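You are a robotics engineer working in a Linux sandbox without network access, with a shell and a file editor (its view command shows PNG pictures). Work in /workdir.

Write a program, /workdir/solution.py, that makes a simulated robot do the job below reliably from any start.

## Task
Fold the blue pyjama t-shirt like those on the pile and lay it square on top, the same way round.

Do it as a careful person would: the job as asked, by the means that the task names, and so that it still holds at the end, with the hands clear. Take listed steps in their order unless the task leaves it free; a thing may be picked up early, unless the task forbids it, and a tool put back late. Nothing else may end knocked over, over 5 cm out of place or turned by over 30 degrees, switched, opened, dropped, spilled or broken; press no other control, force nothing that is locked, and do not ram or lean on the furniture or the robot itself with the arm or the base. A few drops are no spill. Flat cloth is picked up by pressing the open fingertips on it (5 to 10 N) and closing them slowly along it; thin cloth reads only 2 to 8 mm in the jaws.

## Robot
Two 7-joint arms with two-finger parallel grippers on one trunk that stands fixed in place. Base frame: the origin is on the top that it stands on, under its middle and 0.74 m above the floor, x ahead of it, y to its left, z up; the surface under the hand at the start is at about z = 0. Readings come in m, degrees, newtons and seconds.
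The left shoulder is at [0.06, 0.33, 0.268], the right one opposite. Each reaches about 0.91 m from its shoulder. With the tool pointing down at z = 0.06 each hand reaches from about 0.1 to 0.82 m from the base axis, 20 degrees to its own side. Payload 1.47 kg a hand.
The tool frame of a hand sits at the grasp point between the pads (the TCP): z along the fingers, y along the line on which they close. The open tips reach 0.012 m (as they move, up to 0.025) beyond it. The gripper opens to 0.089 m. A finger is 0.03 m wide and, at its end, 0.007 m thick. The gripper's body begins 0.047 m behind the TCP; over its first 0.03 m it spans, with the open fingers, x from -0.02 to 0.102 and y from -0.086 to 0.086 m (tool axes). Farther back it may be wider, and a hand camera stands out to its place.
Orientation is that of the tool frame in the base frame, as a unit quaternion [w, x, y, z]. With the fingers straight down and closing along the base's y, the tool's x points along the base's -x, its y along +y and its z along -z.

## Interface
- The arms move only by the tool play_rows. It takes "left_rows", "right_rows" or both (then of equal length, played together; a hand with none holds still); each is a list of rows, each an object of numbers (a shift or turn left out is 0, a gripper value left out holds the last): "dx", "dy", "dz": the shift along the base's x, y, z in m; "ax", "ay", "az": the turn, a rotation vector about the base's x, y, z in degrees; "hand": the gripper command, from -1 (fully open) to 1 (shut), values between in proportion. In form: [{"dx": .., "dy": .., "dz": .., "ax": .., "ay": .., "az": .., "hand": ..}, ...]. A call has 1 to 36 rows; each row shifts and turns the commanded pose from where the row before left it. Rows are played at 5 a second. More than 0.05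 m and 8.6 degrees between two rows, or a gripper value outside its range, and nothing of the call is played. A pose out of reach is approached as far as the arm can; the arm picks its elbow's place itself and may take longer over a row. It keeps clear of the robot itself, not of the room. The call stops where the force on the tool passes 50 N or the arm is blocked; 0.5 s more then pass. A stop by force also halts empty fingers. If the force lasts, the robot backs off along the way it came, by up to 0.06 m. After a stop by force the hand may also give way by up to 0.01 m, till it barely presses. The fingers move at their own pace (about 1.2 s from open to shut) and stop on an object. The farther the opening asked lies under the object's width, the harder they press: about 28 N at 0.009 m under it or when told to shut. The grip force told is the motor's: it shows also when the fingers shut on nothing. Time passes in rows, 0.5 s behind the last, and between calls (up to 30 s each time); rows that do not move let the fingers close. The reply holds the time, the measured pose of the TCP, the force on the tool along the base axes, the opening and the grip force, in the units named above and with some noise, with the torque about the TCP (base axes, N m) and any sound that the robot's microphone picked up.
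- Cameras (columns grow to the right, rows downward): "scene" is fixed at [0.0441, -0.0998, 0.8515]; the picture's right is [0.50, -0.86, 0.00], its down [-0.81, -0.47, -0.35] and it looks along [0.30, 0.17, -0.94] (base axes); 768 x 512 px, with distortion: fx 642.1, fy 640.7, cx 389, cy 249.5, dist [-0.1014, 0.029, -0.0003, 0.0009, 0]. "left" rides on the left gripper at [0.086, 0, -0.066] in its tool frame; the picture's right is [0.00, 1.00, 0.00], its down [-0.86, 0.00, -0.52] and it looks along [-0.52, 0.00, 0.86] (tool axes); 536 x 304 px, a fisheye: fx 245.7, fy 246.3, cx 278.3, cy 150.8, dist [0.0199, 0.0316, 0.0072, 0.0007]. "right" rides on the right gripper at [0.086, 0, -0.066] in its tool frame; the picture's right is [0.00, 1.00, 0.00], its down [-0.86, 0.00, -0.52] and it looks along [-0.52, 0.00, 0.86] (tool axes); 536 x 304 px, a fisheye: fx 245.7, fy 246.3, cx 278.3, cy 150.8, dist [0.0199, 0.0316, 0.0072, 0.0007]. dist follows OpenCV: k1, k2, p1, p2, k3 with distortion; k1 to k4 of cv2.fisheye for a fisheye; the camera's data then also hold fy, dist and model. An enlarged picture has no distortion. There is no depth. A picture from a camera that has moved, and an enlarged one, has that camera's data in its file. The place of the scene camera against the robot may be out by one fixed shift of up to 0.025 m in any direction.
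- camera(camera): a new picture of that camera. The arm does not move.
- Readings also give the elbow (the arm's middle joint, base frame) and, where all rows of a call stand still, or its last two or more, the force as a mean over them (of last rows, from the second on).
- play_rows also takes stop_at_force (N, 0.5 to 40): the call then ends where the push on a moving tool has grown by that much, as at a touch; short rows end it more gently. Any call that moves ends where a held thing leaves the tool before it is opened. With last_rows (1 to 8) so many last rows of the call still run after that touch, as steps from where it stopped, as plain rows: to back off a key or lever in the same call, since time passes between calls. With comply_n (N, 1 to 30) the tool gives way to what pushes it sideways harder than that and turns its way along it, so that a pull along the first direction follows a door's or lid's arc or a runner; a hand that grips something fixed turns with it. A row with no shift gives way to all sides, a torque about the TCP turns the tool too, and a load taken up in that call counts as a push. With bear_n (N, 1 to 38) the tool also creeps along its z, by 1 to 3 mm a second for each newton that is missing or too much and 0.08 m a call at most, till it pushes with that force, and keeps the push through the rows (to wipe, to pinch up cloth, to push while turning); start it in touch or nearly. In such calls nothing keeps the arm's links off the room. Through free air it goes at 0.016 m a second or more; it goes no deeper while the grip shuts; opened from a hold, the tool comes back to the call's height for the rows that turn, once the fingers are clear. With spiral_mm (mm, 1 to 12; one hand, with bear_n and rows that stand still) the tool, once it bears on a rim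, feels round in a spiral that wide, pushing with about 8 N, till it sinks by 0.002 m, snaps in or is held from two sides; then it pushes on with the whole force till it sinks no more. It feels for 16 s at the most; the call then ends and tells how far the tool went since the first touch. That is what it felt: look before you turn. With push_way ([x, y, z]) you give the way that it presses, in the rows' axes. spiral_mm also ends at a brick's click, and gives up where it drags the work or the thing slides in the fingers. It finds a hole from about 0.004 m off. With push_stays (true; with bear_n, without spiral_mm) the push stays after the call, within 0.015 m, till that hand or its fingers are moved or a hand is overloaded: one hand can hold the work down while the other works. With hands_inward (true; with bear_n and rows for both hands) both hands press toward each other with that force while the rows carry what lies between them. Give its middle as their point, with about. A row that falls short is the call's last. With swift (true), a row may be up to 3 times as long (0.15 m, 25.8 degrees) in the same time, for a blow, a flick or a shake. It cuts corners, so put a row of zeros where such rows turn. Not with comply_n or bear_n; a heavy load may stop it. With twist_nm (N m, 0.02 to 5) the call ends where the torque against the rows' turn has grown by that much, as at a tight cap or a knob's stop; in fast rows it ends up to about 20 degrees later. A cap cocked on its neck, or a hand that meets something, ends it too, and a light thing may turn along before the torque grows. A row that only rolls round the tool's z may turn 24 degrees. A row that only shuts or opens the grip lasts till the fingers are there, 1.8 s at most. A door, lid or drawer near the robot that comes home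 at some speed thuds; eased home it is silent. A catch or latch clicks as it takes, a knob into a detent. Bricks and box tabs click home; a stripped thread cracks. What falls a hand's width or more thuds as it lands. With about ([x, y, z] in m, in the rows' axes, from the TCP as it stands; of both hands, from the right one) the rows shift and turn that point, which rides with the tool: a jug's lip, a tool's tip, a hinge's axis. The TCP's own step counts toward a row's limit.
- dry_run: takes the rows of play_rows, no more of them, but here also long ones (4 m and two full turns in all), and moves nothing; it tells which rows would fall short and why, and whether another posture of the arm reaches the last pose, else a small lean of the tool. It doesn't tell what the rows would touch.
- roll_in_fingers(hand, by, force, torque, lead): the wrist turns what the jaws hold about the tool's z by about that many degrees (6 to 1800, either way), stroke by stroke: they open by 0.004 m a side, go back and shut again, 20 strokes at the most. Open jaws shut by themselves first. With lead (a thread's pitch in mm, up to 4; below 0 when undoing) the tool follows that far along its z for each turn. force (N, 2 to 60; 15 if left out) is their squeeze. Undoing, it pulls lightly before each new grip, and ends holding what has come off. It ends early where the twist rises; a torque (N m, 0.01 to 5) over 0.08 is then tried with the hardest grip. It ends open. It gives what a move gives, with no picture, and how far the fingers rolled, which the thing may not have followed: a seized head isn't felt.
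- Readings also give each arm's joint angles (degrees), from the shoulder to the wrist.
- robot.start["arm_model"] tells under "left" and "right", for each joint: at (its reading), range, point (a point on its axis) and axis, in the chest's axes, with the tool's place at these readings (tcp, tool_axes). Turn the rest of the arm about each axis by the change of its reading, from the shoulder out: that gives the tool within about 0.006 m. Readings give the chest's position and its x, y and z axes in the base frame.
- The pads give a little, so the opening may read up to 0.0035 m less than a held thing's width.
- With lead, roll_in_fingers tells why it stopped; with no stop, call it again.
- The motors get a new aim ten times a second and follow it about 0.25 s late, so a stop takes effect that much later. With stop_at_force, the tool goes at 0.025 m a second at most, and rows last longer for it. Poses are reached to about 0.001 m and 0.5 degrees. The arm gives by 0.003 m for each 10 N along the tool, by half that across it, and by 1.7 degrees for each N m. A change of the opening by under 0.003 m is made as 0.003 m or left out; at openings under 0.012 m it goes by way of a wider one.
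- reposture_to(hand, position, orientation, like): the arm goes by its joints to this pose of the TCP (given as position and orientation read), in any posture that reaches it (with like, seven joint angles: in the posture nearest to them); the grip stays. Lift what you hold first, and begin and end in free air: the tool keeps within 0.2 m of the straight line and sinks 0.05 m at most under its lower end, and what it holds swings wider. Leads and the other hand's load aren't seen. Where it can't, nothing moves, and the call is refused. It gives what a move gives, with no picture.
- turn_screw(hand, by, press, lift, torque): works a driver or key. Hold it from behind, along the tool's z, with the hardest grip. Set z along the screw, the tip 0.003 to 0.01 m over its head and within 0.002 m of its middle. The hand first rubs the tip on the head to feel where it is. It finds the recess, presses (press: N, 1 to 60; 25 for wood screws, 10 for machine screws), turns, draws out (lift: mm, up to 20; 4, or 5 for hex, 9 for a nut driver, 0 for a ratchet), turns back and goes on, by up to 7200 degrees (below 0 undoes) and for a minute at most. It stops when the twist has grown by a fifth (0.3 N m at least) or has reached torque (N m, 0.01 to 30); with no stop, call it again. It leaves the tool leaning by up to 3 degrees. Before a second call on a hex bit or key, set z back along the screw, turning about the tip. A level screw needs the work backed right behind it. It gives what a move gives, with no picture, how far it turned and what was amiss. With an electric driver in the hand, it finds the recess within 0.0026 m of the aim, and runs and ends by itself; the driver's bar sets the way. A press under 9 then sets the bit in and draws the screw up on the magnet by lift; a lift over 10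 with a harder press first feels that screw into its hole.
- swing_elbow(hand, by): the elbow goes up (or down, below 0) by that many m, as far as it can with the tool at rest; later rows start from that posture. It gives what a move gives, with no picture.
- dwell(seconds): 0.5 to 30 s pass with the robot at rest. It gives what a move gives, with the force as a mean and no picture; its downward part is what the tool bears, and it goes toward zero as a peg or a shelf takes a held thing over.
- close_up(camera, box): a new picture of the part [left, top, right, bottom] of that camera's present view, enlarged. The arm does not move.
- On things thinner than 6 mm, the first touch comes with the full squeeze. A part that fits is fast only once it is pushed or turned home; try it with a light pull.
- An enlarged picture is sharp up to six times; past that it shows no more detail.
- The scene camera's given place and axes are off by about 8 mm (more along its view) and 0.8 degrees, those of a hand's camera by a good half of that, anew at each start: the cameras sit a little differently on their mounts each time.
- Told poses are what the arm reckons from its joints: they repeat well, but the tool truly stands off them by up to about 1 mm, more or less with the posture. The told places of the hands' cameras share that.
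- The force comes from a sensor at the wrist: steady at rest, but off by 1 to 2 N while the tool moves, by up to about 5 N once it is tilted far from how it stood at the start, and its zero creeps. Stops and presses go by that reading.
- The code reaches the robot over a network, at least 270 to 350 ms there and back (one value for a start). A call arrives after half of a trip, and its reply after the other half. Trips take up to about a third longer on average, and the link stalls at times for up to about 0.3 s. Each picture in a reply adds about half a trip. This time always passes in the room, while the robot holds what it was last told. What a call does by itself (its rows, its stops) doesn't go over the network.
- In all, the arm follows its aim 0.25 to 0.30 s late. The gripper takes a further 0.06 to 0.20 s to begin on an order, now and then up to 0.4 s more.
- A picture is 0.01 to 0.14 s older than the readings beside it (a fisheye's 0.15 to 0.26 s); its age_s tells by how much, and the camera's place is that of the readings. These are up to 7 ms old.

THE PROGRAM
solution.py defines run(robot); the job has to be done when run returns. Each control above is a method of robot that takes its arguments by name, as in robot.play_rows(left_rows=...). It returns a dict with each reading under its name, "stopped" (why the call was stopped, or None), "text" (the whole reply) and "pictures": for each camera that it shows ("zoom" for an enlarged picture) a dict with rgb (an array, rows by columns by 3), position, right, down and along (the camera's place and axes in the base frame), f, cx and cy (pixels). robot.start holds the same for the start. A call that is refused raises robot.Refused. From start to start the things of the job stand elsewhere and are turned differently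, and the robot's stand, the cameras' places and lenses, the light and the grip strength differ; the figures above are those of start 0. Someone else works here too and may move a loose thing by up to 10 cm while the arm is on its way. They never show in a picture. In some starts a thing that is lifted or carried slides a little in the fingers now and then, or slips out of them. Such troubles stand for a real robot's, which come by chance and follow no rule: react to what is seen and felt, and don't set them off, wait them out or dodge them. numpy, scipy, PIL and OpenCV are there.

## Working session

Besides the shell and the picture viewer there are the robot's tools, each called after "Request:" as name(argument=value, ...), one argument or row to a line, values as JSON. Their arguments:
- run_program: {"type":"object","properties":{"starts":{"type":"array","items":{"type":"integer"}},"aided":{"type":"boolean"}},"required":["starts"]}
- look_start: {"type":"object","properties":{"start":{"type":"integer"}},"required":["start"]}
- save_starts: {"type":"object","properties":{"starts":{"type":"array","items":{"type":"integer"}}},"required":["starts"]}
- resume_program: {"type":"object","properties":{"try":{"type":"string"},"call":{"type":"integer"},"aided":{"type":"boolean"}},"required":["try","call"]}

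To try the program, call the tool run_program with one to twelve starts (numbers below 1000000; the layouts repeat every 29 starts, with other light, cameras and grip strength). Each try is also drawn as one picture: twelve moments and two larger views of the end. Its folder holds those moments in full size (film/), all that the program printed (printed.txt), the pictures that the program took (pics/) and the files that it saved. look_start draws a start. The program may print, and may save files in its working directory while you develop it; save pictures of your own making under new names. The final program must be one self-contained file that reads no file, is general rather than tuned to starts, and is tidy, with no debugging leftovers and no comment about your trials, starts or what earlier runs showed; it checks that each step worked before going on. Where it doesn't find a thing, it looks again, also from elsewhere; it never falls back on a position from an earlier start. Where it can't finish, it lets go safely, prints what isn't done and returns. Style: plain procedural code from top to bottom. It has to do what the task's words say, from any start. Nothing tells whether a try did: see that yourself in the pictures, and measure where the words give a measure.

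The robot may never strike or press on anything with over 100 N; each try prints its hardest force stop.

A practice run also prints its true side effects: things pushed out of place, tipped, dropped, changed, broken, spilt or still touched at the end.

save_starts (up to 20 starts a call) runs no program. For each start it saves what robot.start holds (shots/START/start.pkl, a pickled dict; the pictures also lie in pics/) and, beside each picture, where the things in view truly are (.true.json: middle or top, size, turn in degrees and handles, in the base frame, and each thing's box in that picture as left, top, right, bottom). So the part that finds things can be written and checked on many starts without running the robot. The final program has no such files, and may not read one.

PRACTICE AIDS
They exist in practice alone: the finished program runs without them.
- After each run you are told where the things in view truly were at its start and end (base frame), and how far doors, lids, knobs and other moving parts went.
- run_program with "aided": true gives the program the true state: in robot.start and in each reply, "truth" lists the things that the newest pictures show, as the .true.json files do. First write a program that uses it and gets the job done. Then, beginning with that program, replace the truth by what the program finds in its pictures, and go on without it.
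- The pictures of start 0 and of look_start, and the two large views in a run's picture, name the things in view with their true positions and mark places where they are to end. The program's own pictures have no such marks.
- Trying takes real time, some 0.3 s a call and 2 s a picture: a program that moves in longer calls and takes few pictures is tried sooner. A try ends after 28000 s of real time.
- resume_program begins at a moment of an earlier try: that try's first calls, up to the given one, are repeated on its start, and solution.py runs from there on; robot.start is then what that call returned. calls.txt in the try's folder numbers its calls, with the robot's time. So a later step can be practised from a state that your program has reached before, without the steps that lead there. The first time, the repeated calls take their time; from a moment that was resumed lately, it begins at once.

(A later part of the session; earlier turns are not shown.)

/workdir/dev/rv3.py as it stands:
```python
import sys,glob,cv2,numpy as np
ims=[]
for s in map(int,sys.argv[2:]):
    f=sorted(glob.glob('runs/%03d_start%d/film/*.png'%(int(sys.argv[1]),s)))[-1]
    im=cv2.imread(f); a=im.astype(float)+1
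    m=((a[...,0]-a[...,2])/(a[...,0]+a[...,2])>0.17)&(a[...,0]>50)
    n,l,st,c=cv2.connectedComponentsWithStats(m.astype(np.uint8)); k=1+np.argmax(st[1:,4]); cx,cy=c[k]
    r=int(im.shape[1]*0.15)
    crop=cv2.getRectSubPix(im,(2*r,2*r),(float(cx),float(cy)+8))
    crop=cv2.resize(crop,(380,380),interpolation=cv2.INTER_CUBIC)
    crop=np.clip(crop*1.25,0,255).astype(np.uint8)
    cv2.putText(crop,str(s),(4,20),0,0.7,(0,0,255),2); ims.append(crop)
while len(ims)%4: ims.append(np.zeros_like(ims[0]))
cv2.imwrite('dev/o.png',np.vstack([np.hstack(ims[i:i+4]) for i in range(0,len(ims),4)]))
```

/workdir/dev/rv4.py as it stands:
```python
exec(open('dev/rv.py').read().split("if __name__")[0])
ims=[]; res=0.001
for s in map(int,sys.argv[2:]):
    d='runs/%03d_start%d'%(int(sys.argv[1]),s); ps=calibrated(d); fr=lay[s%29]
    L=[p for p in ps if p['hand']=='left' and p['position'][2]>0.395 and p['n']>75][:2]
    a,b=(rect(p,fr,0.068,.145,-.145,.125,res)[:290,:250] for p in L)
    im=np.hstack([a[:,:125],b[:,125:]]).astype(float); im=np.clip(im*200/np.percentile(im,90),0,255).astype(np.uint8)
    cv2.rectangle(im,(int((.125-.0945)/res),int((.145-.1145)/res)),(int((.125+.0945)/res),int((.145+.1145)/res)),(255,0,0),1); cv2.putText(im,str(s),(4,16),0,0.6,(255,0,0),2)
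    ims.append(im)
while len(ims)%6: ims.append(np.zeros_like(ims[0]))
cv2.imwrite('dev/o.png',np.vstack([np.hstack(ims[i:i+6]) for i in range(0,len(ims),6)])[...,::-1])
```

Request:
run_program(
  starts=[227,228,229,230,231,232,233,234,235,236,237,238],
)

```text
start 227: the program ran to its end; ended at 147 s after 75 calls; force stops 0; side effects: none; picture: runs/027_start227/film.png
truly, at the start (base frame, m): blue pyjama t-shirt middle [0.284, -0.05, 0.002], its own corners (two of the hem, then the upper outer ends) [[0.526, -0.2, 0.002], [0.503, 0.132, 0.002], [0.152, 0.193, 0.003], [0.187, -0.31, 0.003]], the middle of its top edge [0.081, -0.065, 0.002], 100% lying open; folded yellow t-shirt middle [0.322, 0.43, 0.052], turned 70.0 degrees; folded green t-shirt middle [0.323, 0.439, 0.031], turned 71.0 degrees; folded grey t-shirt middle [0.316, 0.433, 0.01], turned 68.0 degrees
truly, at the end (base frame, m): blue pyjama t-shirt middle [0.332, 0.427, 0.075], its own corners (two of the hem, then the upper outer ends) [[0.245, 0.449, 0.076], [0.26, 0.465, 0.068], [0.296, 0.456, 0.079], [0.308, 0.478, 0.086]], the middle of its top edge [0.234, 0.461, 0.064], 28% lying open; folded yellow t-shirt middle [0.322, 0.43, 0.052], turned 70.0 degrees; folded green t-shirt middle [0.323, 0.439, 0.031], turned 71.0 degrees; folded grey t-shirt middle [0.316, 0.433, 0.01], turned 68.0 degrees
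Folded and on the pile: edges within 0.007 m and size within 0.007 m of the pile's, 0.006 m sticking out

start 228: the program ran to its end; ended at 149 s after 78 calls; force stops 0; side effects: none; picture: runs/027_start228/film.png
truly, at the start (base frame, m): blue pyjama t-shirt middle [0.284, -0.05, 0.002], its own corners (two of the hem, then the upper outer ends) [[0.526, -0.2, 0.002], [0.503, 0.132, 0.002], [0.152, 0.193, 0.003], [0.187, -0.31, 0.003]], the middle of its top edge [0.081, -0.065, 0.002], 100% lying open; folded yellow t-shirt middle [0.354, 0.322, 0.052], turned 119.0 degrees; folded green t-shirt middle [0.348, 0.331, 0.031], turned 120.0 degrees; folded grey t-shirt middle [0.346, 0.323, 0.01], turned 117.0 degrees
truly, at the end (base frame, m): blue pyjama t-shirt middle [0.363, 0.332, 0.074], its own corners (two of the hem, then the upper outer ends) [[0.296, 0.251, 0.072], [0.281, 0.32, 0.085], [0.326, 0.306, 0.068], [0.306, 0.331, 0.083]], the middle of its top edge [0.272, 0.275, 0.065], 28% lying open; folded yellow t-shirt middle [0.354, 0.322, 0.052], turned 119.0 degrees; folded green t-shirt middle [0.348, 0.331, 0.031], turned 120.0 degrees; folded grey t-shirt middle [0.346, 0.323, 0.01], turned 117.0 degrees
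Folded and on the pile: edges within 0.010 m and size within 0.007 m of the pile's, 0.009 m sticking out

start 229: the program ran to its end; ended at 150 s after 75 calls; force stops 0; side effects: none; picture: runs/027_start229/film.png
truly, at the start (base frame, m): blue pyjama t-shirt middle [0.284, -0.05, 0.002], its own corners (two of the hem, then the upper outer ends) [[0.526, -0.2, 0.002], [0.503, 0.132, 0.002], [0.152, 0.193, 0.003], [0.187, -0.31, 0.003]], the middle of its top edge [0.081, -0.065, 0.002], 100% lying open; folded yellow t-shirt middle [0.345, 0.353, 0.052], turned 92.0 degrees; folded green t-shirt middle [0.339, 0.357, 0.031], turned 93.0 degrees; folded grey t-shirt middle [0.335, 0.353, 0.01], turned 91.0 degrees
truly, at the end (base frame, m): blue pyjama t-shirt middle [0.36, 0.356, 0.075], its own corners (two of the hem, then the upper outer ends) [[0.278, 0.341, 0.076], [0.277, 0.354, 0.081], [0.31, 0.338, 0.08], [0.308, 0.378, 0.091]], the middle of its top edge [0.252, 0.357, 0.064], 29% lying open; folded yellow t-shirt middle [0.346, 0.353, 0.052], turned 92.0 degrees; folded green t-shirt middle [0.339, 0.357, 0.031], turned 93.0 degrees; folded grey t-shirt middle [0.335, 0.353, 0.01], turned 91.0 degrees
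Folded and on the pile: edges within 0.014 m and size within 0.017 m of the pile's, 0.008 m sticking out

start 230: the program ran to its end; ended at 136 s after 75 calls; force stops 0; side effects: none; picture: runs/027_start230/film.png
truly, at the start (base frame, m): blue pyjama t-shirt middle [0.284, -0.05, 0.002], its own corners (two of the hem, then the upper outer ends) [[0.526, -0.2, 0.002], [0.503, 0.132, 0.002], [0.152, 0.193, 0.003], [0.187, -0.31, 0.003]], the middle of its top edge [0.081, -0.065, 0.002], 100% lying open; folded yellow t-shirt middle [0.283, 0.365, 0.052], turned 69.0 degrees; folded green t-shirt middle [0.283, 0.373, 0.031], turned 71.0 degrees
truly, at the end (base frame, m): blue pyjama t-shirt middle [0.296, 0.361, 0.075], its own corners (two of the hem, then the upper outer ends) [[0.212, 0.372, 0.071], [0.244, 0.403, 0.067], [0.267, 0.387, 0.071], [0.254, 0.377, 0.076]], the middle of its top edge [0.195, 0.413, 0.064], 30% lying open; folded yellow t-shirt middle [0.283, 0.365, 0.052], turned 69.0 degrees; folded green t-shirt middle [0.283, 0.373, 0.031], turned 70.0 degrees; folded grey t-shirt middle [0.276, 0.368, 0.01], turned 68.0 degrees
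Folded and on the pile: edges within 0.007 m and size within 0.013 m of the pile's, 0.012 m sticking out

start 231: the program ran to its end; ended at 136 s after 75 calls; force stops 0; side effects: none; picture: runs/027_start231/film.png
truly, at the start (base frame, m): blue pyjama t-shirt middle [0.284, -0.05, 0.002], its own corners (two of the hem, then the upper outer ends) [[0.526, -0.2, 0.002], [0.503, 0.132, 0.002], [0.152, 0.193, 0.003], [0.187, -0.31, 0.003]], the middle of its top edge [0.081, -0.065, 0.002], 100% lying open; folded yellow t-shirt middle [0.374, 0.278, 0.052], turned 81.0 degrees; folded green t-shirt middle [0.371, 0.291, 0.031], turned 82.0 degrees; folded grey t-shirt middle [0.365, 0.287, 0.01], turned 80.0 degrees
truly, at the end (base frame, m): blue pyjama t-shirt middle [0.384, 0.282, 0.075], its own corners (two of the hem, then the upper outer ends) [[0.287, 0.274, 0.076], [0.303, 0.324, 0.081], [0.337, 0.27, 0.073], [0.341, 0.324, 0.088]], the middle of its top edge [0.281, 0.306, 0.065], 28% lying open; folded yellow t-shirt middle [0.374, 0.278, 0.052], turned 81.0 degrees; folded green t-shirt middle [0.371, 0.291, 0.031], turned 82.0 degrees; folded grey t-shirt middle [0.365, 0.287, 0.01], turned 80.0 degrees
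Folded and on the pile: edges within 0.015 m and size within 0.015 m of the pile's, 0.010 m sticking out

start 232: the program ran to its end; ended at 137 s after 75 calls; force stops 0; side effects: none; picture: runs/027_start232/film.png
truly, at the start (base frame, m): blue pyjama t-shirt middle [0.284, -0.05, 0.002], its own corners (two of the hem, then the upper outer ends) [[0.526, -0.2, 0.002], [0.503, 0.132, 0.002], [0.152, 0.193, 0.003], [0.187, -0.31, 0.003]], the middle of its top edge [0.081, -0.065, 0.002], 100% lying open; folded yellow t-shirt middle [0.368, 0.332, 0.052], turned 65.0 degrees; folded green t-shirt middle [0.369, 0.337, 0.031], turned 66.0 degrees; folded grey t-shirt middle [0.362, 0.332, 0.01], turned 64.0 degrees
truly, at the end (base frame, m): blue pyjama t-shirt middle [0.379, 0.33, 0.074], its own corners (two of the hem, then the upper outer ends) [[0.287, 0.344, 0.072], [0.321, 0.358, 0.08], [0.339, 0.346, 0.076], [0.354, 0.387, 0.085]], the middle of its top edge [0.277, 0.379, 0.064], 29% lying open; folded yellow t-shirt middle [0.368, 0.332, 0.052], turned 65.0 degrees; folded green t-shirt middle [0.369, 0.337, 0.031], turned 66.0 degrees; folded grey t-shirt middle [0.362, 0.332, 0.01], turned 64.0 degrees
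Folded and on the pile: edges within 0.003 m and size within 0.003 m of the pile's, 0.006 m sticking out

start 233: the program ran to its end; ended at 142 s after 75 calls; force stops 0; side effects: none; picture: runs/027_start233/film.png
truly, at the start (base frame, m): blue pyjama t-shirt middle [0.284, -0.05, 0.002], its own corners (two of the hem, then the upper outer ends) [[0.526, -0.2, 0.002], [0.503, 0.132, 0.002], [0.152, 0.193, 0.003], [0.187, -0.31, 0.003]], the middle of its top edge [0.081, -0.065, 0.002], 100% lying open; folded yellow t-shirt middle [0.34, 0.421, 0.052], turned 88.0 degrees; folded green t-shirt middle [0.337, 0.429, 0.031], turned 89.0 degrees; folded grey t-shirt middle [0.331, 0.425, 0.01], turned 86.0 degrees
truly, at the end (base frame, m): blue pyjama t-shirt middle [0.352, 0.423, 0.074], its own corners (two of the hem, then the upper outer ends) [[0.247, 0.408, 0.072], [0.273, 0.448, 0.078], [0.316, 0.446, 0.068], [0.309, 0.46, 0.088]], the middle of its top edge [0.244, 0.418, 0.066], 28% lying open; folded yellow t-shirt middle [0.34, 0.421, 0.052], turned 88.0 degrees; folded green t-shirt middle [0.337, 0.429, 0.031], turned 89.0 degrees; folded grey t-shirt middle [0.331, 0.425, 0.01], turned 86.0 degrees
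Folded and on the pile: edges within 0.005 m and size within 0.005 m of the pile's, 0.008 m sticking out

start 234: the program ran to its end; ended at 139 s after 75 calls; force stops 0; side effects: none; picture: runs/027_start234/film.png
truly, at the start (base frame, m): blue pyjama t-shirt middle [0.284, -0.05, 0.002], its own corners (two of the hem, then the upper outer ends) [[0.526, -0.2, 0.002], [0.503, 0.132, 0.002], [0.152, 0.193, 0.003], [0.187, -0.31, 0.003]], the middle of its top edge [0.081, -0.065, 0.002], 100% lying open; folded yellow t-shirt middle [0.366, 0.33, 0.052], turned 74.0 degrees; folded green t-shirt middle [0.365, 0.342, 0.031], turned 75.0 degrees; folded grey t-shirt middle [0.358, 0.336, 0.01], turned 73.0 degrees
truly, at the end (base frame, m): blue pyjama t-shirt middle [0.375, 0.331, 0.075], its own corners (two of the hem, then the upper outer ends) [[0.299, 0.338, 0.089], [0.295, 0.372, 0.077], [0.322, 0.318, 0.073], [0.344, 0.378, 0.087]], the middle of its top edge [0.279, 0.357, 0.064], 28% lying open; folded yellow t-shirt middle [0.366, 0.33, 0.052], turned 74.0 degrees; folded green t-shirt middle [0.365, 0.342, 0.031], turned 75.0 degrees; folded grey t-shirt middle [0.358, 0.336, 0.01], turned 73.0 degrees
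Folded and on the pile: edges within 0.011 m and size within 0.013 m of the pile's, 0.008 m sticking out

start 235: the program ran to its end; ended at 138 s after 75 calls; force stops 0; side effects: none; picture: runs/027_start235/film.png
truly, at the start (base frame, m): blue pyjama t-shirt middle [0.284, -0.05, 0.002], its own corners (two of the hem, then the upper outer ends) [[0.526, -0.2, 0.002], [0.503, 0.132, 0.002], [0.152, 0.193, 0.003], [0.187, -0.31, 0.003]], the middle of its top edge [0.081, -0.065, 0.002], 100% lying open; folded yellow t-shirt middle [0.335, 0.382, 0.052], turned 80.0 degrees; folded green t-shirt middle [0.333, 0.396, 0.031], turned 81.0 degrees; folded grey t-shirt middle [0.327, 0.39, 0.01], turned 78.0 degrees
truly, at the end (base frame, m): blue pyjama t-shirt middle [0.345, 0.382, 0.075], its own corners (two of the hem, then the upper outer ends) [[0.258, 0.378, 0.069], [0.267, 0.4, 0.068], [0.302, 0.394, 0.07], [0.3, 0.432, 0.086]], the middle of its top edge [0.239, 0.411, 0.064], 29% lying open; folded yellow t-shirt middle [0.335, 0.382, 0.052], turned 80.0 degrees; folded green t-shirt middle [0.333, 0.396, 0.031], turned 81.0 degrees; folded grey t-shirt middle [0.327, 0.39, 0.01], turned 78.0 degrees
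Folded and on the pile: edges within 0.009 m and size within 0.007 m of the pile's, 0.006 m sticking out

start 236: the program ran to its end; ended at 140 s after 75 calls; force stops 0; side effects: none; picture: runs/027_start236/film.png
truly, at the start (base frame, m): blue pyjama t-shirt middle [0.284, -0.05, 0.002], its own corners (two of the hem, then the upper outer ends) [[0.527, -0.2, 0.002], [0.503, 0.132, 0.002], [0.152, 0.193, 0.003], [0.187, -0.31, 0.003]], the middle of its top edge [0.081, -0.065, 0.002], 100% lying open; folded yellow t-shirt middle [0.329, 0.38, 0.052], turned 105.0 degrees; folded green t-shirt middle [0.322, 0.383, 0.031], turned 106.0 degrees; folded grey t-shirt middle [0.318, 0.374, 0.01], turned 104.0 degrees
truly, at the end (base frame, m): blue pyjama t-shirt middle [0.338, 0.387, 0.076], its own corners (two of the hem, then the upper outer ends) [[0.253, 0.35, 0.075], [0.267, 0.388, 0.064], [0.3, 0.363, 0.068], [0.28, 0.402, 0.092]], the middle of its top edge [0.232, 0.355, 0.064], 28% lying open; folded yellow t-shirt middle [0.329, 0.38, 0.052], turned 105.0 degrees; folded green t-shirt middle [0.322, 0.383, 0.031], turned 106.0 degrees; folded grey t-shirt middle [0.318, 0.374, 0.01], turned 104.0 degrees
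Folded and on the pile: edges within 0.009 m and size within 0.011 m of the pile's, 0.012 m sticking out

start 237: the program ran to its end; ended at 149 s after 75 calls; force stops 0; side effects: none; picture: runs/027_start237/film.png
truly, at the start (base frame, m): blue pyjama t-shirt middle [0.284, -0.05, 0.002], its own corners (two of the hem, then the upper outer ends) [[0.526, -0.2, 0.002], [0.503, 0.132, 0.002], [0.152, 0.193, 0.003], [0.187, -0.31, 0.003]], the middle of its top edge [0.081, -0.065, 0.002], 100% lying open; folded yellow t-shirt middle [0.304, 0.38, 0.052], turned 100.0 degrees; folded green t-shirt middle [0.298, 0.381, 0.031], turned 101.0 degrees; folded grey t-shirt middle [0.293, 0.374, 0.01], turned 98.0 degrees
truly, at the end (base frame, m): blue pyjama t-shirt middle [0.315, 0.388, 0.076], its own corners (two of the hem, then the upper outer ends) [[0.228, 0.355, 0.078], [0.251, 0.391, 0.082], [0.271, 0.352, 0.073], [0.272, 0.419, 0.087]], the middle of its top edge [0.214, 0.365, 0.064], 27% lying open; folded yellow t-shirt middle [0.304, 0.38, 0.052], turned 100.0 degrees; folded green t-shirt middle [0.298, 0.381, 0.031], turned 101.0 degrees; folded grey t-shirt middle [0.293, 0.374, 0.01], turned 98.0 degrees
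Folded and on the pile: edges within 0.008 m and size within 0.007 m of the pile's, 0.006 m sticking out

start 238: the program ran to its end; ended at 147 s after 79 calls; force stops 0; side effects: none; picture: runs/027_start238/film.png
truly, at the start (base frame, m): blue pyjama t-shirt middle [0.284, -0.05, 0.002], its own corners (two of the hem, then the upper outer ends) [[0.526, -0.2, 0.002], [0.503, 0.132, 0.002], [0.152, 0.193, 0.003], [0.187, -0.31, 0.003]], the middle of its top edge [0.081, -0.065, 0.002], 100% lying open
truly, at the end (base frame, m): blue pyjama t-shirt middle [0.405, 0.438, 0.075], its own corners (two of the hem, then the upper outer ends) [[0.322, 0.381, 0.071], [0.321, 0.439, 0.083], [0.366, 0.414, 0.073], [0.353, 0.453, 0.091]], the middle of its top edge [0.307, 0.401, 0.064], 28% lying open; folded yellow t-shirt middle [0.394, 0.432, 0.052], turned 106.0 degrees; folded green t-shirt middle [0.388, 0.436, 0.031], turned 107.0 degrees; folded grey t-shirt middle [0.384, 0.427, 0.01], turned 105.0 degrees
Folded and on the pile: edges within 0.011 m and size within 0.011 m of the pile's, 0.006 m sticking out
```

```bash
cd /workdir; python3 dev/rv4.py 027 227 228 229 230 231 232 233 234 235 236 237 238
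```

```text
(no output)
```

View /workdir/dev/o.png

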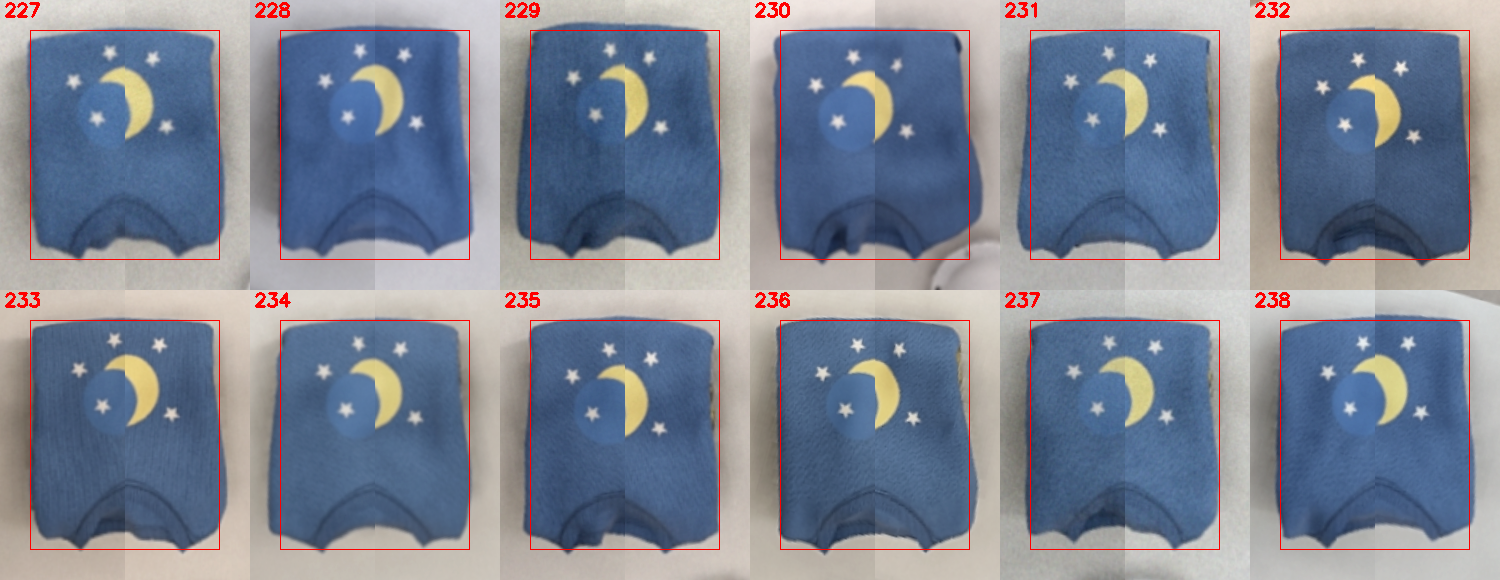

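```bash
cd /workdir; python3 dev/rv3.py 027 227 228 229 230 231 232 233 234 235 236 237 238
```

```text
(no output)
```

View /workdir/dev/o.png

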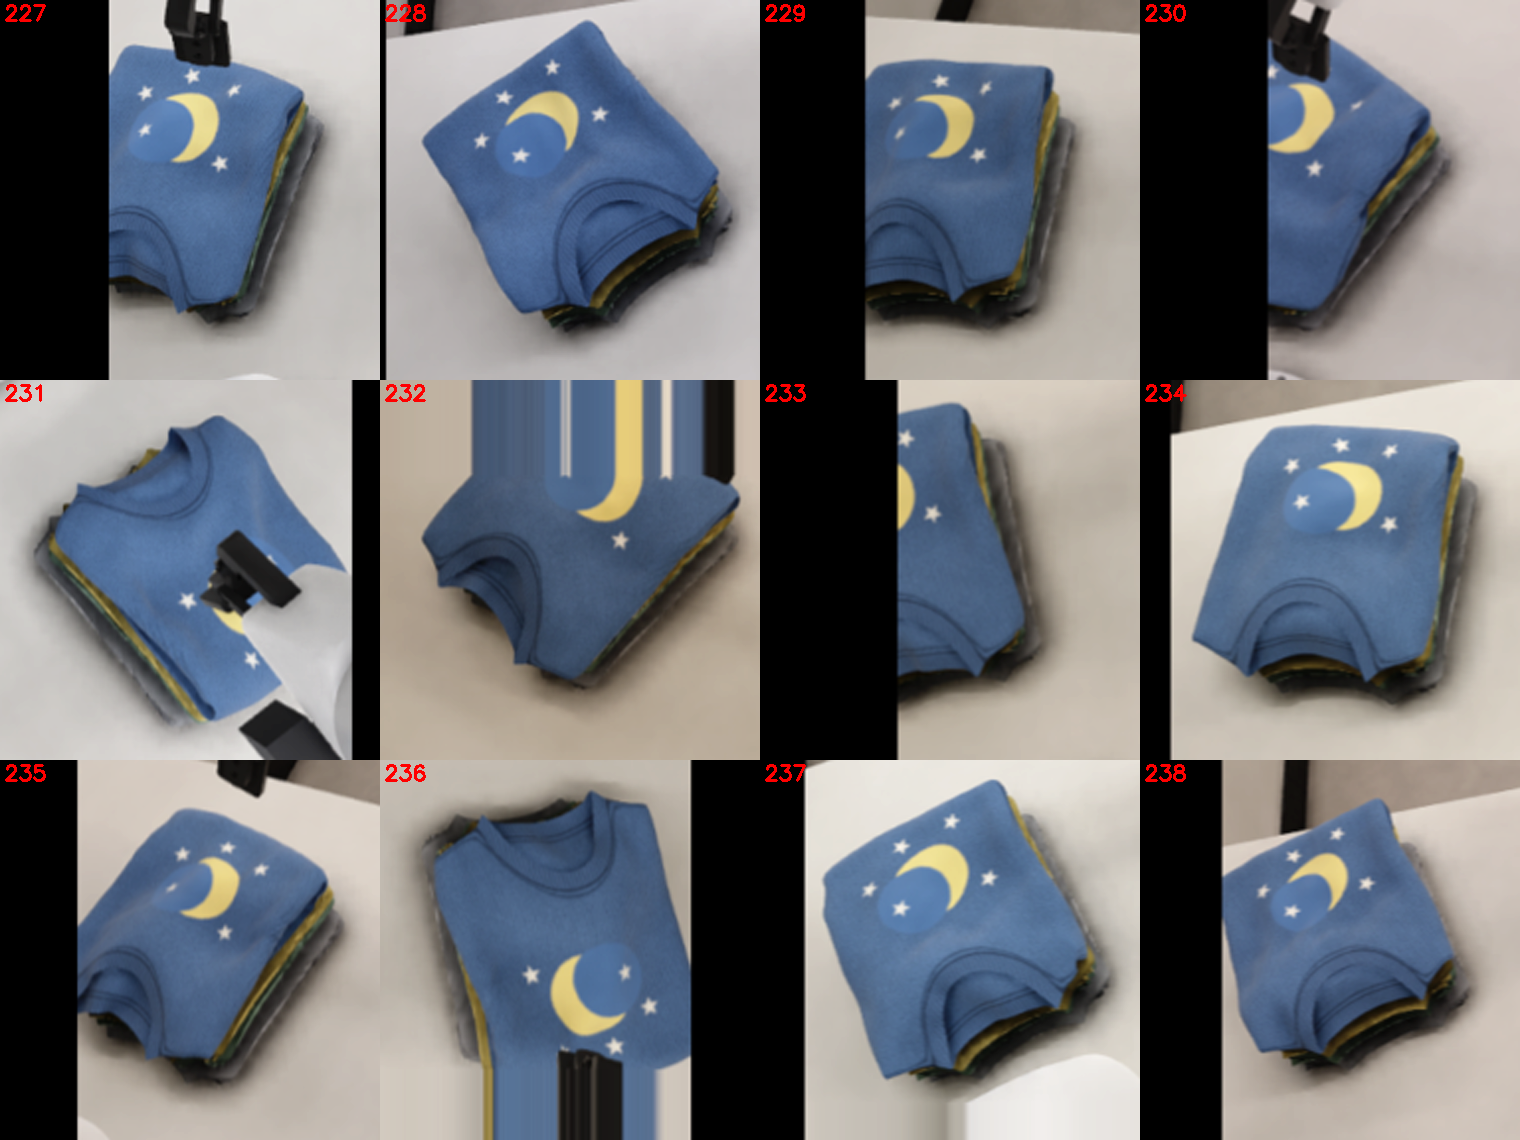

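Request:
run_program(
  starts=[239,240,241,242,243,244,245,246,247,248,249,250],
)

```text
start 239: the program ran to its end; ended at 145 s after 75 calls; force stops 0; side effects: none; picture: runs/028_start239/film.png
truly, at the start (base frame, m): blue pyjama t-shirt middle [0.284, -0.05, 0.002], its own corners (two of the hem, then the upper outer ends) [[0.526, -0.2, 0.002], [0.503, 0.132, 0.002], [0.152, 0.193, 0.003], [0.187, -0.31, 0.003]], the middle of its top edge [0.081, -0.065, 0.002], 100% lying open; folded yellow t-shirt middle [0.363, 0.379, 0.052], turned 64.0 degrees; folded green t-shirt middle [0.365, 0.383, 0.031], turned 65.0 degrees; folded grey t-shirt middle [0.358, 0.379, 0.01], turned 62.0 degrees
truly, at the end (base frame, m): blue pyjama t-shirt middle [0.376, 0.378, 0.076], its own corners (two of the hem, then the upper outer ends) [[0.293, 0.396, 0.069], [0.303, 0.416, 0.082], [0.316, 0.367, 0.079], [0.35, 0.431, 0.087]], the middle of its top edge [0.28, 0.428, 0.064], 28% lying open; folded yellow t-shirt middle [0.364, 0.379, 0.052], turned 64.0 degrees; folded green t-shirt middle [0.365, 0.383, 0.031], turned 65.0 degrees; folded grey t-shirt middle [0.358, 0.379, 0.01], turned 62.0 degrees
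Folded and on the pile: edges within 0.012 m and size within 0.011 m of the pile's, 0.008 m sticking out

start 240: the program ran to its end; ended at 146 s after 79 calls; force stops 0; side effects: none; picture: runs/028_start240/film.png
truly, at the start (base frame, m): blue pyjama t-shirt middle [0.284, -0.05, 0.002], its own corners (two of the hem, then the upper outer ends) [[0.526, -0.2, 0.002], [0.503, 0.132, 0.002], [0.152, 0.193, 0.003], [0.187, -0.31, 0.003]], the middle of its top edge [0.081, -0.065, 0.002], 100% lying open; folded yellow t-shirt middle [0.324, 0.404, 0.052], turned 120.0 degrees
truly, at the end (base frame, m): blue pyjama t-shirt middle [0.336, 0.413, 0.074], its own corners (two of the hem, then the upper outer ends) [[0.27, 0.335, 0.069], [0.25, 0.374, 0.071], [0.302, 0.39, 0.073], [0.276, 0.433, 0.081]], the middle of its top edge [0.242, 0.36, 0.064], 28% lying open; folded yellow t-shirt middle [0.324, 0.404, 0.052], turned 120.0 degrees; folded green t-shirt middle [0.319, 0.412, 0.031], turned 122.0 degrees; folded grey t-shirt middle [0.317, 0.404, 0.01], turned 119.0 degrees
Folded and on the pile: edges within 0.010 m and size within 0.003 m of the pile's, 0.004 m sticking out

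start 241: the program ran to its end; ended at 141 s after 75 calls; force stops 0; side effects: none; picture: runs/028_start241/film.png
truly, at the start (base frame, m): blue pyjama t-shirt middle [0.284, -0.05, 0.002], its own corners (two of the hem, then the upper outer ends) [[0.526, -0.2, 0.002], [0.503, 0.132, 0.002], [0.152, 0.193, 0.003], [0.187, -0.31, 0.003]], the middle of its top edge [0.081, -0.065, 0.002], 100% lying open; folded yellow t-shirt middle [0.289, 0.38, 0.052], turned 66.0 degrees; folded green t-shirt middle [0.29, 0.385, 0.031], turned 67.0 degrees; folded grey t-shirt middle [0.283, 0.38, 0.01], turned 65.0 degrees
truly, at the end (base frame, m): blue pyjama t-shirt middle [0.301, 0.371, 0.075], its own corners (two of the hem, then the upper outer ends) [[0.217, 0.401, 0.075], [0.224, 0.416, 0.072], [0.255, 0.376, 0.069], [0.248, 0.414, 0.089]], the middle of its top edge [0.204, 0.413, 0.069], 28% lying open; folded yellow t-shirt middle [0.289, 0.38, 0.052], turned 66.0 degrees; folded green t-shirt middle [0.291, 0.385, 0.031], turned 67.0 degrees; folded grey t-shirt middle [0.283, 0.38, 0.01], turned 65.0 degrees
Folded and on the pile: edges within 0.009 m and size within 0.009 m of the pile's, 0.012 m sticking out

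start 242: the program ran to its end; ended at 149 s after 75 calls; force stops 0; side effects: none; picture: runs/028_start242/film.png
truly, at the start (base frame, m): blue pyjama t-shirt middle [0.284, -0.05, 0.002], its own corners (two of the hem, then the upper outer ends) [[0.526, -0.2, 0.002], [0.503, 0.132, 0.002], [0.152, 0.193, 0.003], [0.187, -0.31, 0.003]], the middle of its top edge [0.081, -0.065, 0.002], 100% lying open; folded yellow t-shirt middle [0.342, 0.418, 0.052], turned 66.0 degrees; folded green t-shirt middle [0.343, 0.424, 0.031], turned 67.0 degrees; folded grey t-shirt middle [0.336, 0.419, 0.01], turned 65.0 degrees
truly, at the end (base frame, m): blue pyjama t-shirt middle [0.353, 0.416, 0.075], its own corners (two of the hem, then the upper outer ends) [[0.255, 0.426, 0.071], [0.273, 0.452, 0.074], [0.303, 0.417, 0.07], [0.331, 0.472, 0.086]], the middle of its top edge [0.258, 0.463, 0.064], 28% lying open; folded yellow t-shirt middle [0.342, 0.418, 0.052], turned 66.0 degrees; folded green t-shirt middle [0.343, 0.424, 0.031], turned 67.0 degrees; folded grey t-shirt middle [0.336, 0.419, 0.01], turned 65.0 degrees
Folded and on the pile: edges within 0.008 m and size within 0.007 m of the pile's, 0.006 m sticking out

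start 243: the program ran to its end; ended at 144 s after 75 calls; force stops 0; side effects: none; picture: runs/028_start243/film.png
truly, at the start (base frame, m): blue pyjama t-shirt middle [0.284, -0.05, 0.002], its own corners (two of the hem, then the upper outer ends) [[0.526, -0.2, 0.002], [0.503, 0.132, 0.002], [0.152, 0.193, 0.003], [0.187, -0.31, 0.003]], the middle of its top edge [0.081, -0.065, 0.002], 100% lying open; folded yellow t-shirt middle [0.342, 0.347, 0.052], turned 68.0 degrees; folded green t-shirt middle [0.343, 0.354, 0.031], turned 69.0 degrees; folded grey t-shirt middle [0.336, 0.349, 0.01], turned 66.0 degrees
truly, at the end (base frame, m): blue pyjama t-shirt middle [0.355, 0.344, 0.074], its own corners (two of the hem, then the upper outer ends) [[0.257, 0.339, 0.077], [0.31, 0.394, 0.079], [0.309, 0.332, 0.067], [0.303, 0.382, 0.084]], the middle of its top edge [0.254, 0.389, 0.064], 30% lying open; folded yellow t-shirt middle [0.342, 0.347, 0.052], turned 68.0 degrees; folded green t-shirt middle [0.343, 0.354, 0.031], turned 69.0 degrees; folded grey t-shirt middle [0.336, 0.349, 0.01], turned 66.0 degrees
Folded and on the pile: edges within 0.011 m and size within 0.019 m of the pile's, 0.009 m sticking out

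start 244: the program ran to its end; ended at 150 s after 78 calls; force stops 0; side effects: none; picture: runs/028_start244/film.png
truly, at the start (base frame, m): blue pyjama t-shirt middle [0.284, -0.05, 0.002], its own corners (two of the hem, then the upper outer ends) [[0.526, -0.2, 0.002], [0.503, 0.132, 0.002], [0.152, 0.193, 0.003], [0.187, -0.31, 0.003]], the middle of its top edge [0.081, -0.065, 0.002], 100% lying open; folded yellow t-shirt middle [0.302, 0.351, 0.052], turned 120.0 degrees; folded green t-shirt middle [0.296, 0.359, 0.031], turned 121.0 degrees; folded grey t-shirt middle [0.294, 0.351, 0.01], turned 118.0 degrees
truly, at the end (base frame, m): blue pyjama t-shirt middle [0.311, 0.361, 0.076], its own corners (two of the hem, then the upper outer ends) [[0.262, 0.31, 0.067], [0.259, 0.334, 0.074], [0.298, 0.329, 0.072], [0.249, 0.378, 0.089]], the middle of its top edge [0.22, 0.306, 0.064], 27% lying open; folded yellow t-shirt middle [0.302, 0.351, 0.052], turned 120.0 degrees; folded green t-shirt middle [0.296, 0.359, 0.031], turned 121.0 degrees; folded grey t-shirt middle [0.294, 0.351, 0.01], turned 118.0 degrees
Folded and on the pile: edges within 0.004 m and size within 0.003 m of the pile's, 0.008 m sticking out

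start 245: the program ran to its end; ended at 138 s after 75 calls; force stops 0; side effects: none; picture: runs/028_start245/film.png
truly, at the start (base frame, m): blue pyjama t-shirt middle [0.284, -0.05, 0.002], its own corners (two of the hem, then the upper outer ends) [[0.527, -0.2, 0.002], [0.503, 0.132, 0.002], [0.152, 0.193, 0.003], [0.187, -0.31, 0.003]], the middle of its top edge [0.081, -0.065, 0.002], 100% lying open; folded yellow t-shirt middle [0.304, 0.353, 0.052], turned 86.0 degrees; folded green t-shirt middle [0.301, 0.363, 0.031], turned 87.0 degrees; folded grey t-shirt middle [0.295, 0.359, 0.01], turned 85.0 degrees
truly, at the end (base frame, m): blue pyjama t-shirt middle [0.318, 0.357, 0.076], its own corners (two of the hem, then the upper outer ends) [[0.234, 0.352, 0.074], [0.233, 0.364, 0.076], [0.27, 0.351, 0.076], [0.259, 0.393, 0.091]], the middle of its top edge [0.216, 0.376, 0.064], 28% lying open; folded yellow t-shirt middle [0.304, 0.353, 0.052], turned 86.0 degrees; folded green t-shirt middle [0.301, 0.363, 0.031], turned 87.0 degrees; folded grey t-shirt middle [0.295, 0.359, 0.01], turned 85.0 degrees
Folded and on the pile: edges within 0.011 m and size within 0.009 m of the pile's, 0.010 m sticking out

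start 246: the program ran to its end; ended at 142 s after 76 calls; force stops 0; side effects: none; picture: runs/028_start246/film.png
truly, at the start (base frame, m): blue pyjama t-shirt middle [0.284, -0.05, 0.002], its own corners (two of the hem, then the upper outer ends) [[0.526, -0.2, 0.002], [0.503, 0.132, 0.002], [0.152, 0.193, 0.003], [0.187, -0.31, 0.003]], the middle of its top edge [0.081, -0.065, 0.002], 100% lying open; folded yellow t-shirt middle [0.286, 0.419, 0.052], turned 61.0 degrees; folded green t-shirt middle [0.289, 0.423, 0.031], turned 62.0 degrees
truly, at the end (base frame, m): blue pyjama t-shirt middle [0.299, 0.415, 0.075], its own corners (two of the hem, then the upper outer ends) [[0.216, 0.443, 0.079], [0.235, 0.471, 0.07], [0.262, 0.424, 0.067], [0.278, 0.463, 0.087]], the middle of its top edge [0.202, 0.467, 0.065], 28% lying open; folded yellow t-shirt middle [0.286, 0.419, 0.052], turned 61.0 degrees; folded green t-shirt middle [0.289, 0.423, 0.031], turned 62.0 degrees; folded grey t-shirt middle [0.281, 0.421, 0.01], turned 59.0 degrees
Folded and on the pile: edges within 0.008 m and size within 0.007 m of the pile's, 0.010 m sticking out

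start 247: the program ran to its end; ended at 143 s after 75 calls; force stops 0; side effects: none; picture: runs/028_start247/film.png
truly, at the start (base frame, m): blue pyjama t-shirt middle [0.284, -0.05, 0.002], its own corners (two of the hem, then the upper outer ends) [[0.526, -0.2, 0.002], [0.503, 0.132, 0.002], [0.152, 0.193, 0.003], [0.187, -0.31, 0.003]], the middle of its top edge [0.081, -0.065, 0.002], 100% lying open; folded yellow t-shirt middle [0.275, 0.375, 0.052], turned 107.0 degrees; folded green t-shirt middle [0.269, 0.38, 0.031], turned 108.0 degrees; folded grey t-shirt middle [0.265, 0.37, 0.01], turned 105.0 degrees
truly, at the end (base frame, m): blue pyjama t-shirt middle [0.285, 0.384, 0.076], its own corners (two of the hem, then the upper outer ends) [[0.21, 0.342, 0.071], [0.21, 0.362, 0.079], [0.249, 0.365, 0.067], [0.232, 0.412, 0.083]], the middle of its top edge [0.185, 0.354, 0.066], 27% lying open; folded yellow t-shirt middle [0.275, 0.375, 0.052], turned 107.0 degrees; folded green t-shirt middle [0.269, 0.38, 0.031], turned 108.0 degrees; folded grey t-shirt middle [0.265, 0.37, 0.01], turned 105.0 degrees
Folded and on the pile: edges within 0.009 m and size within 0.007 m of the pile's, 0.008 m sticking out

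start 248: the program ran to its end; ended at 140 s after 80 calls; force stops 0; side effects: none; picture: runs/028_start248/film.png
truly, at the start (base frame, m): blue pyjama t-shirt middle [0.284, -0.05, 0.002], its own corners (two of the hem, then the upper outer ends) [[0.526, -0.2, 0.002], [0.503, 0.132, 0.002], [0.152, 0.193, 0.003], [0.187, -0.31, 0.003]], the middle of its top edge [0.081, -0.065, 0.002], 100% lying open; folded yellow t-shirt middle [0.358, 0.4, 0.052], turned 113.0 degrees; folded green t-shirt middle [0.352, 0.409, 0.031], turned 114.0 degrees; folded grey t-shirt middle [0.349, 0.4, 0.01], turned 112.0 degrees
truly, at the end (base frame, m): blue pyjama t-shirt middle [0.369, 0.41, 0.076], its own corners (two of the hem, then the upper outer ends) [[0.302, 0.358, 0.072], [0.294, 0.387, 0.071], [0.339, 0.381, 0.076], [0.306, 0.396, 0.098]], the middle of its top edge [0.28, 0.381, 0.064], 27% lying open; folded yellow t-shirt middle [0.358, 0.4, 0.052], turned 113.0 degrees; folded green t-shirt middle [0.352, 0.409, 0.031], turned 114.0 degrees; folded grey t-shirt middle [0.349, 0.4, 0.01], turned 112.0 degrees
Folded and on the pile: edges within 0.015 m and size within 0.013 m of the pile's, 0.012 m sticking out

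start 249: the program ran to its end; ended at 137 s after 75 calls; force stops 0; side effects: none; picture: runs/028_start249/film.png
truly, at the start (base frame, m): blue pyjama t-shirt middle [0.284, -0.05, 0.002], its own corners (two of the hem, then the upper outer ends) [[0.526, -0.2, 0.002], [0.503, 0.132, 0.002], [0.152, 0.193, 0.003], [0.187, -0.31, 0.003]], the middle of its top edge [0.081, -0.065, 0.002], 100% lying open
truly, at the end (base frame, m): blue pyjama t-shirt middle [0.289, 0.426, 0.074], its own corners (two of the hem, then the upper outer ends) [[0.195, 0.415, 0.072], [0.206, 0.45, 0.076], [0.263, 0.416, 0.074], [0.26, 0.477, 0.079]], the middle of its top edge [0.181, 0.448, 0.064], 28% lying open; folded yellow t-shirt middle [0.277, 0.426, 0.052], turned 82.0 degrees; folded green t-shirt middle [0.274, 0.438, 0.031], turned 83.0 degrees; folded grey t-shirt middle [0.268, 0.435, 0.01], turned 80.0 degrees
Folded and on the pile: edges within 0.008 m and size within 0.001 m of the pile's, 0.006 m sticking out

start 250: the program ran to its end; ended at 140 s after 78 calls; force stops 0; side effects: none; picture: runs/028_start250/film.png
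truly, at the start (base frame, m): blue pyjama t-shirt middle [0.284, -0.05, 0.002], its own corners (two of the hem, then the upper outer ends) [[0.526, -0.2, 0.002], [0.503, 0.132, 0.002], [0.152, 0.193, 0.003], [0.187, -0.31, 0.003]], the middle of its top edge [0.081, -0.065, 0.002], 100% lying open; folded yellow t-shirt middle [0.331, 0.43, 0.052], turned 106.0 degrees; folded green t-shirt middle [0.325, 0.434, 0.031], turned 107.0 degrees; folded grey t-shirt middle [0.321, 0.425, 0.01], turned 105.0 degrees
truly, at the end (base frame, m): blue pyjama t-shirt middle [0.344, 0.438, 0.076], its own corners (two of the hem, then the upper outer ends) [[0.259, 0.395, 0.072], [0.267, 0.426, 0.067], [0.307, 0.417, 0.072], [0.288, 0.459, 0.094]], the middle of its top edge [0.235, 0.414, 0.065], 28% lying open; folded yellow t-shirt middle [0.331, 0.43, 0.052], turned 106.0 degrees; folded green t-shirt middle [0.325, 0.434, 0.031], turned 107.0 degrees; folded grey t-shirt middle [0.321, 0.425, 0.01], turned 105.0 degrees
Folded and on the pile: edges within 0.009 m and size within 0.007 m of the pile's, 0.004 m sticking out
```

```bash
cd /workdir; python3 dev/rv4.py 028 239 240 241 242 243 244 245 246 247 248 249 250
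```

```text
(no output)
```

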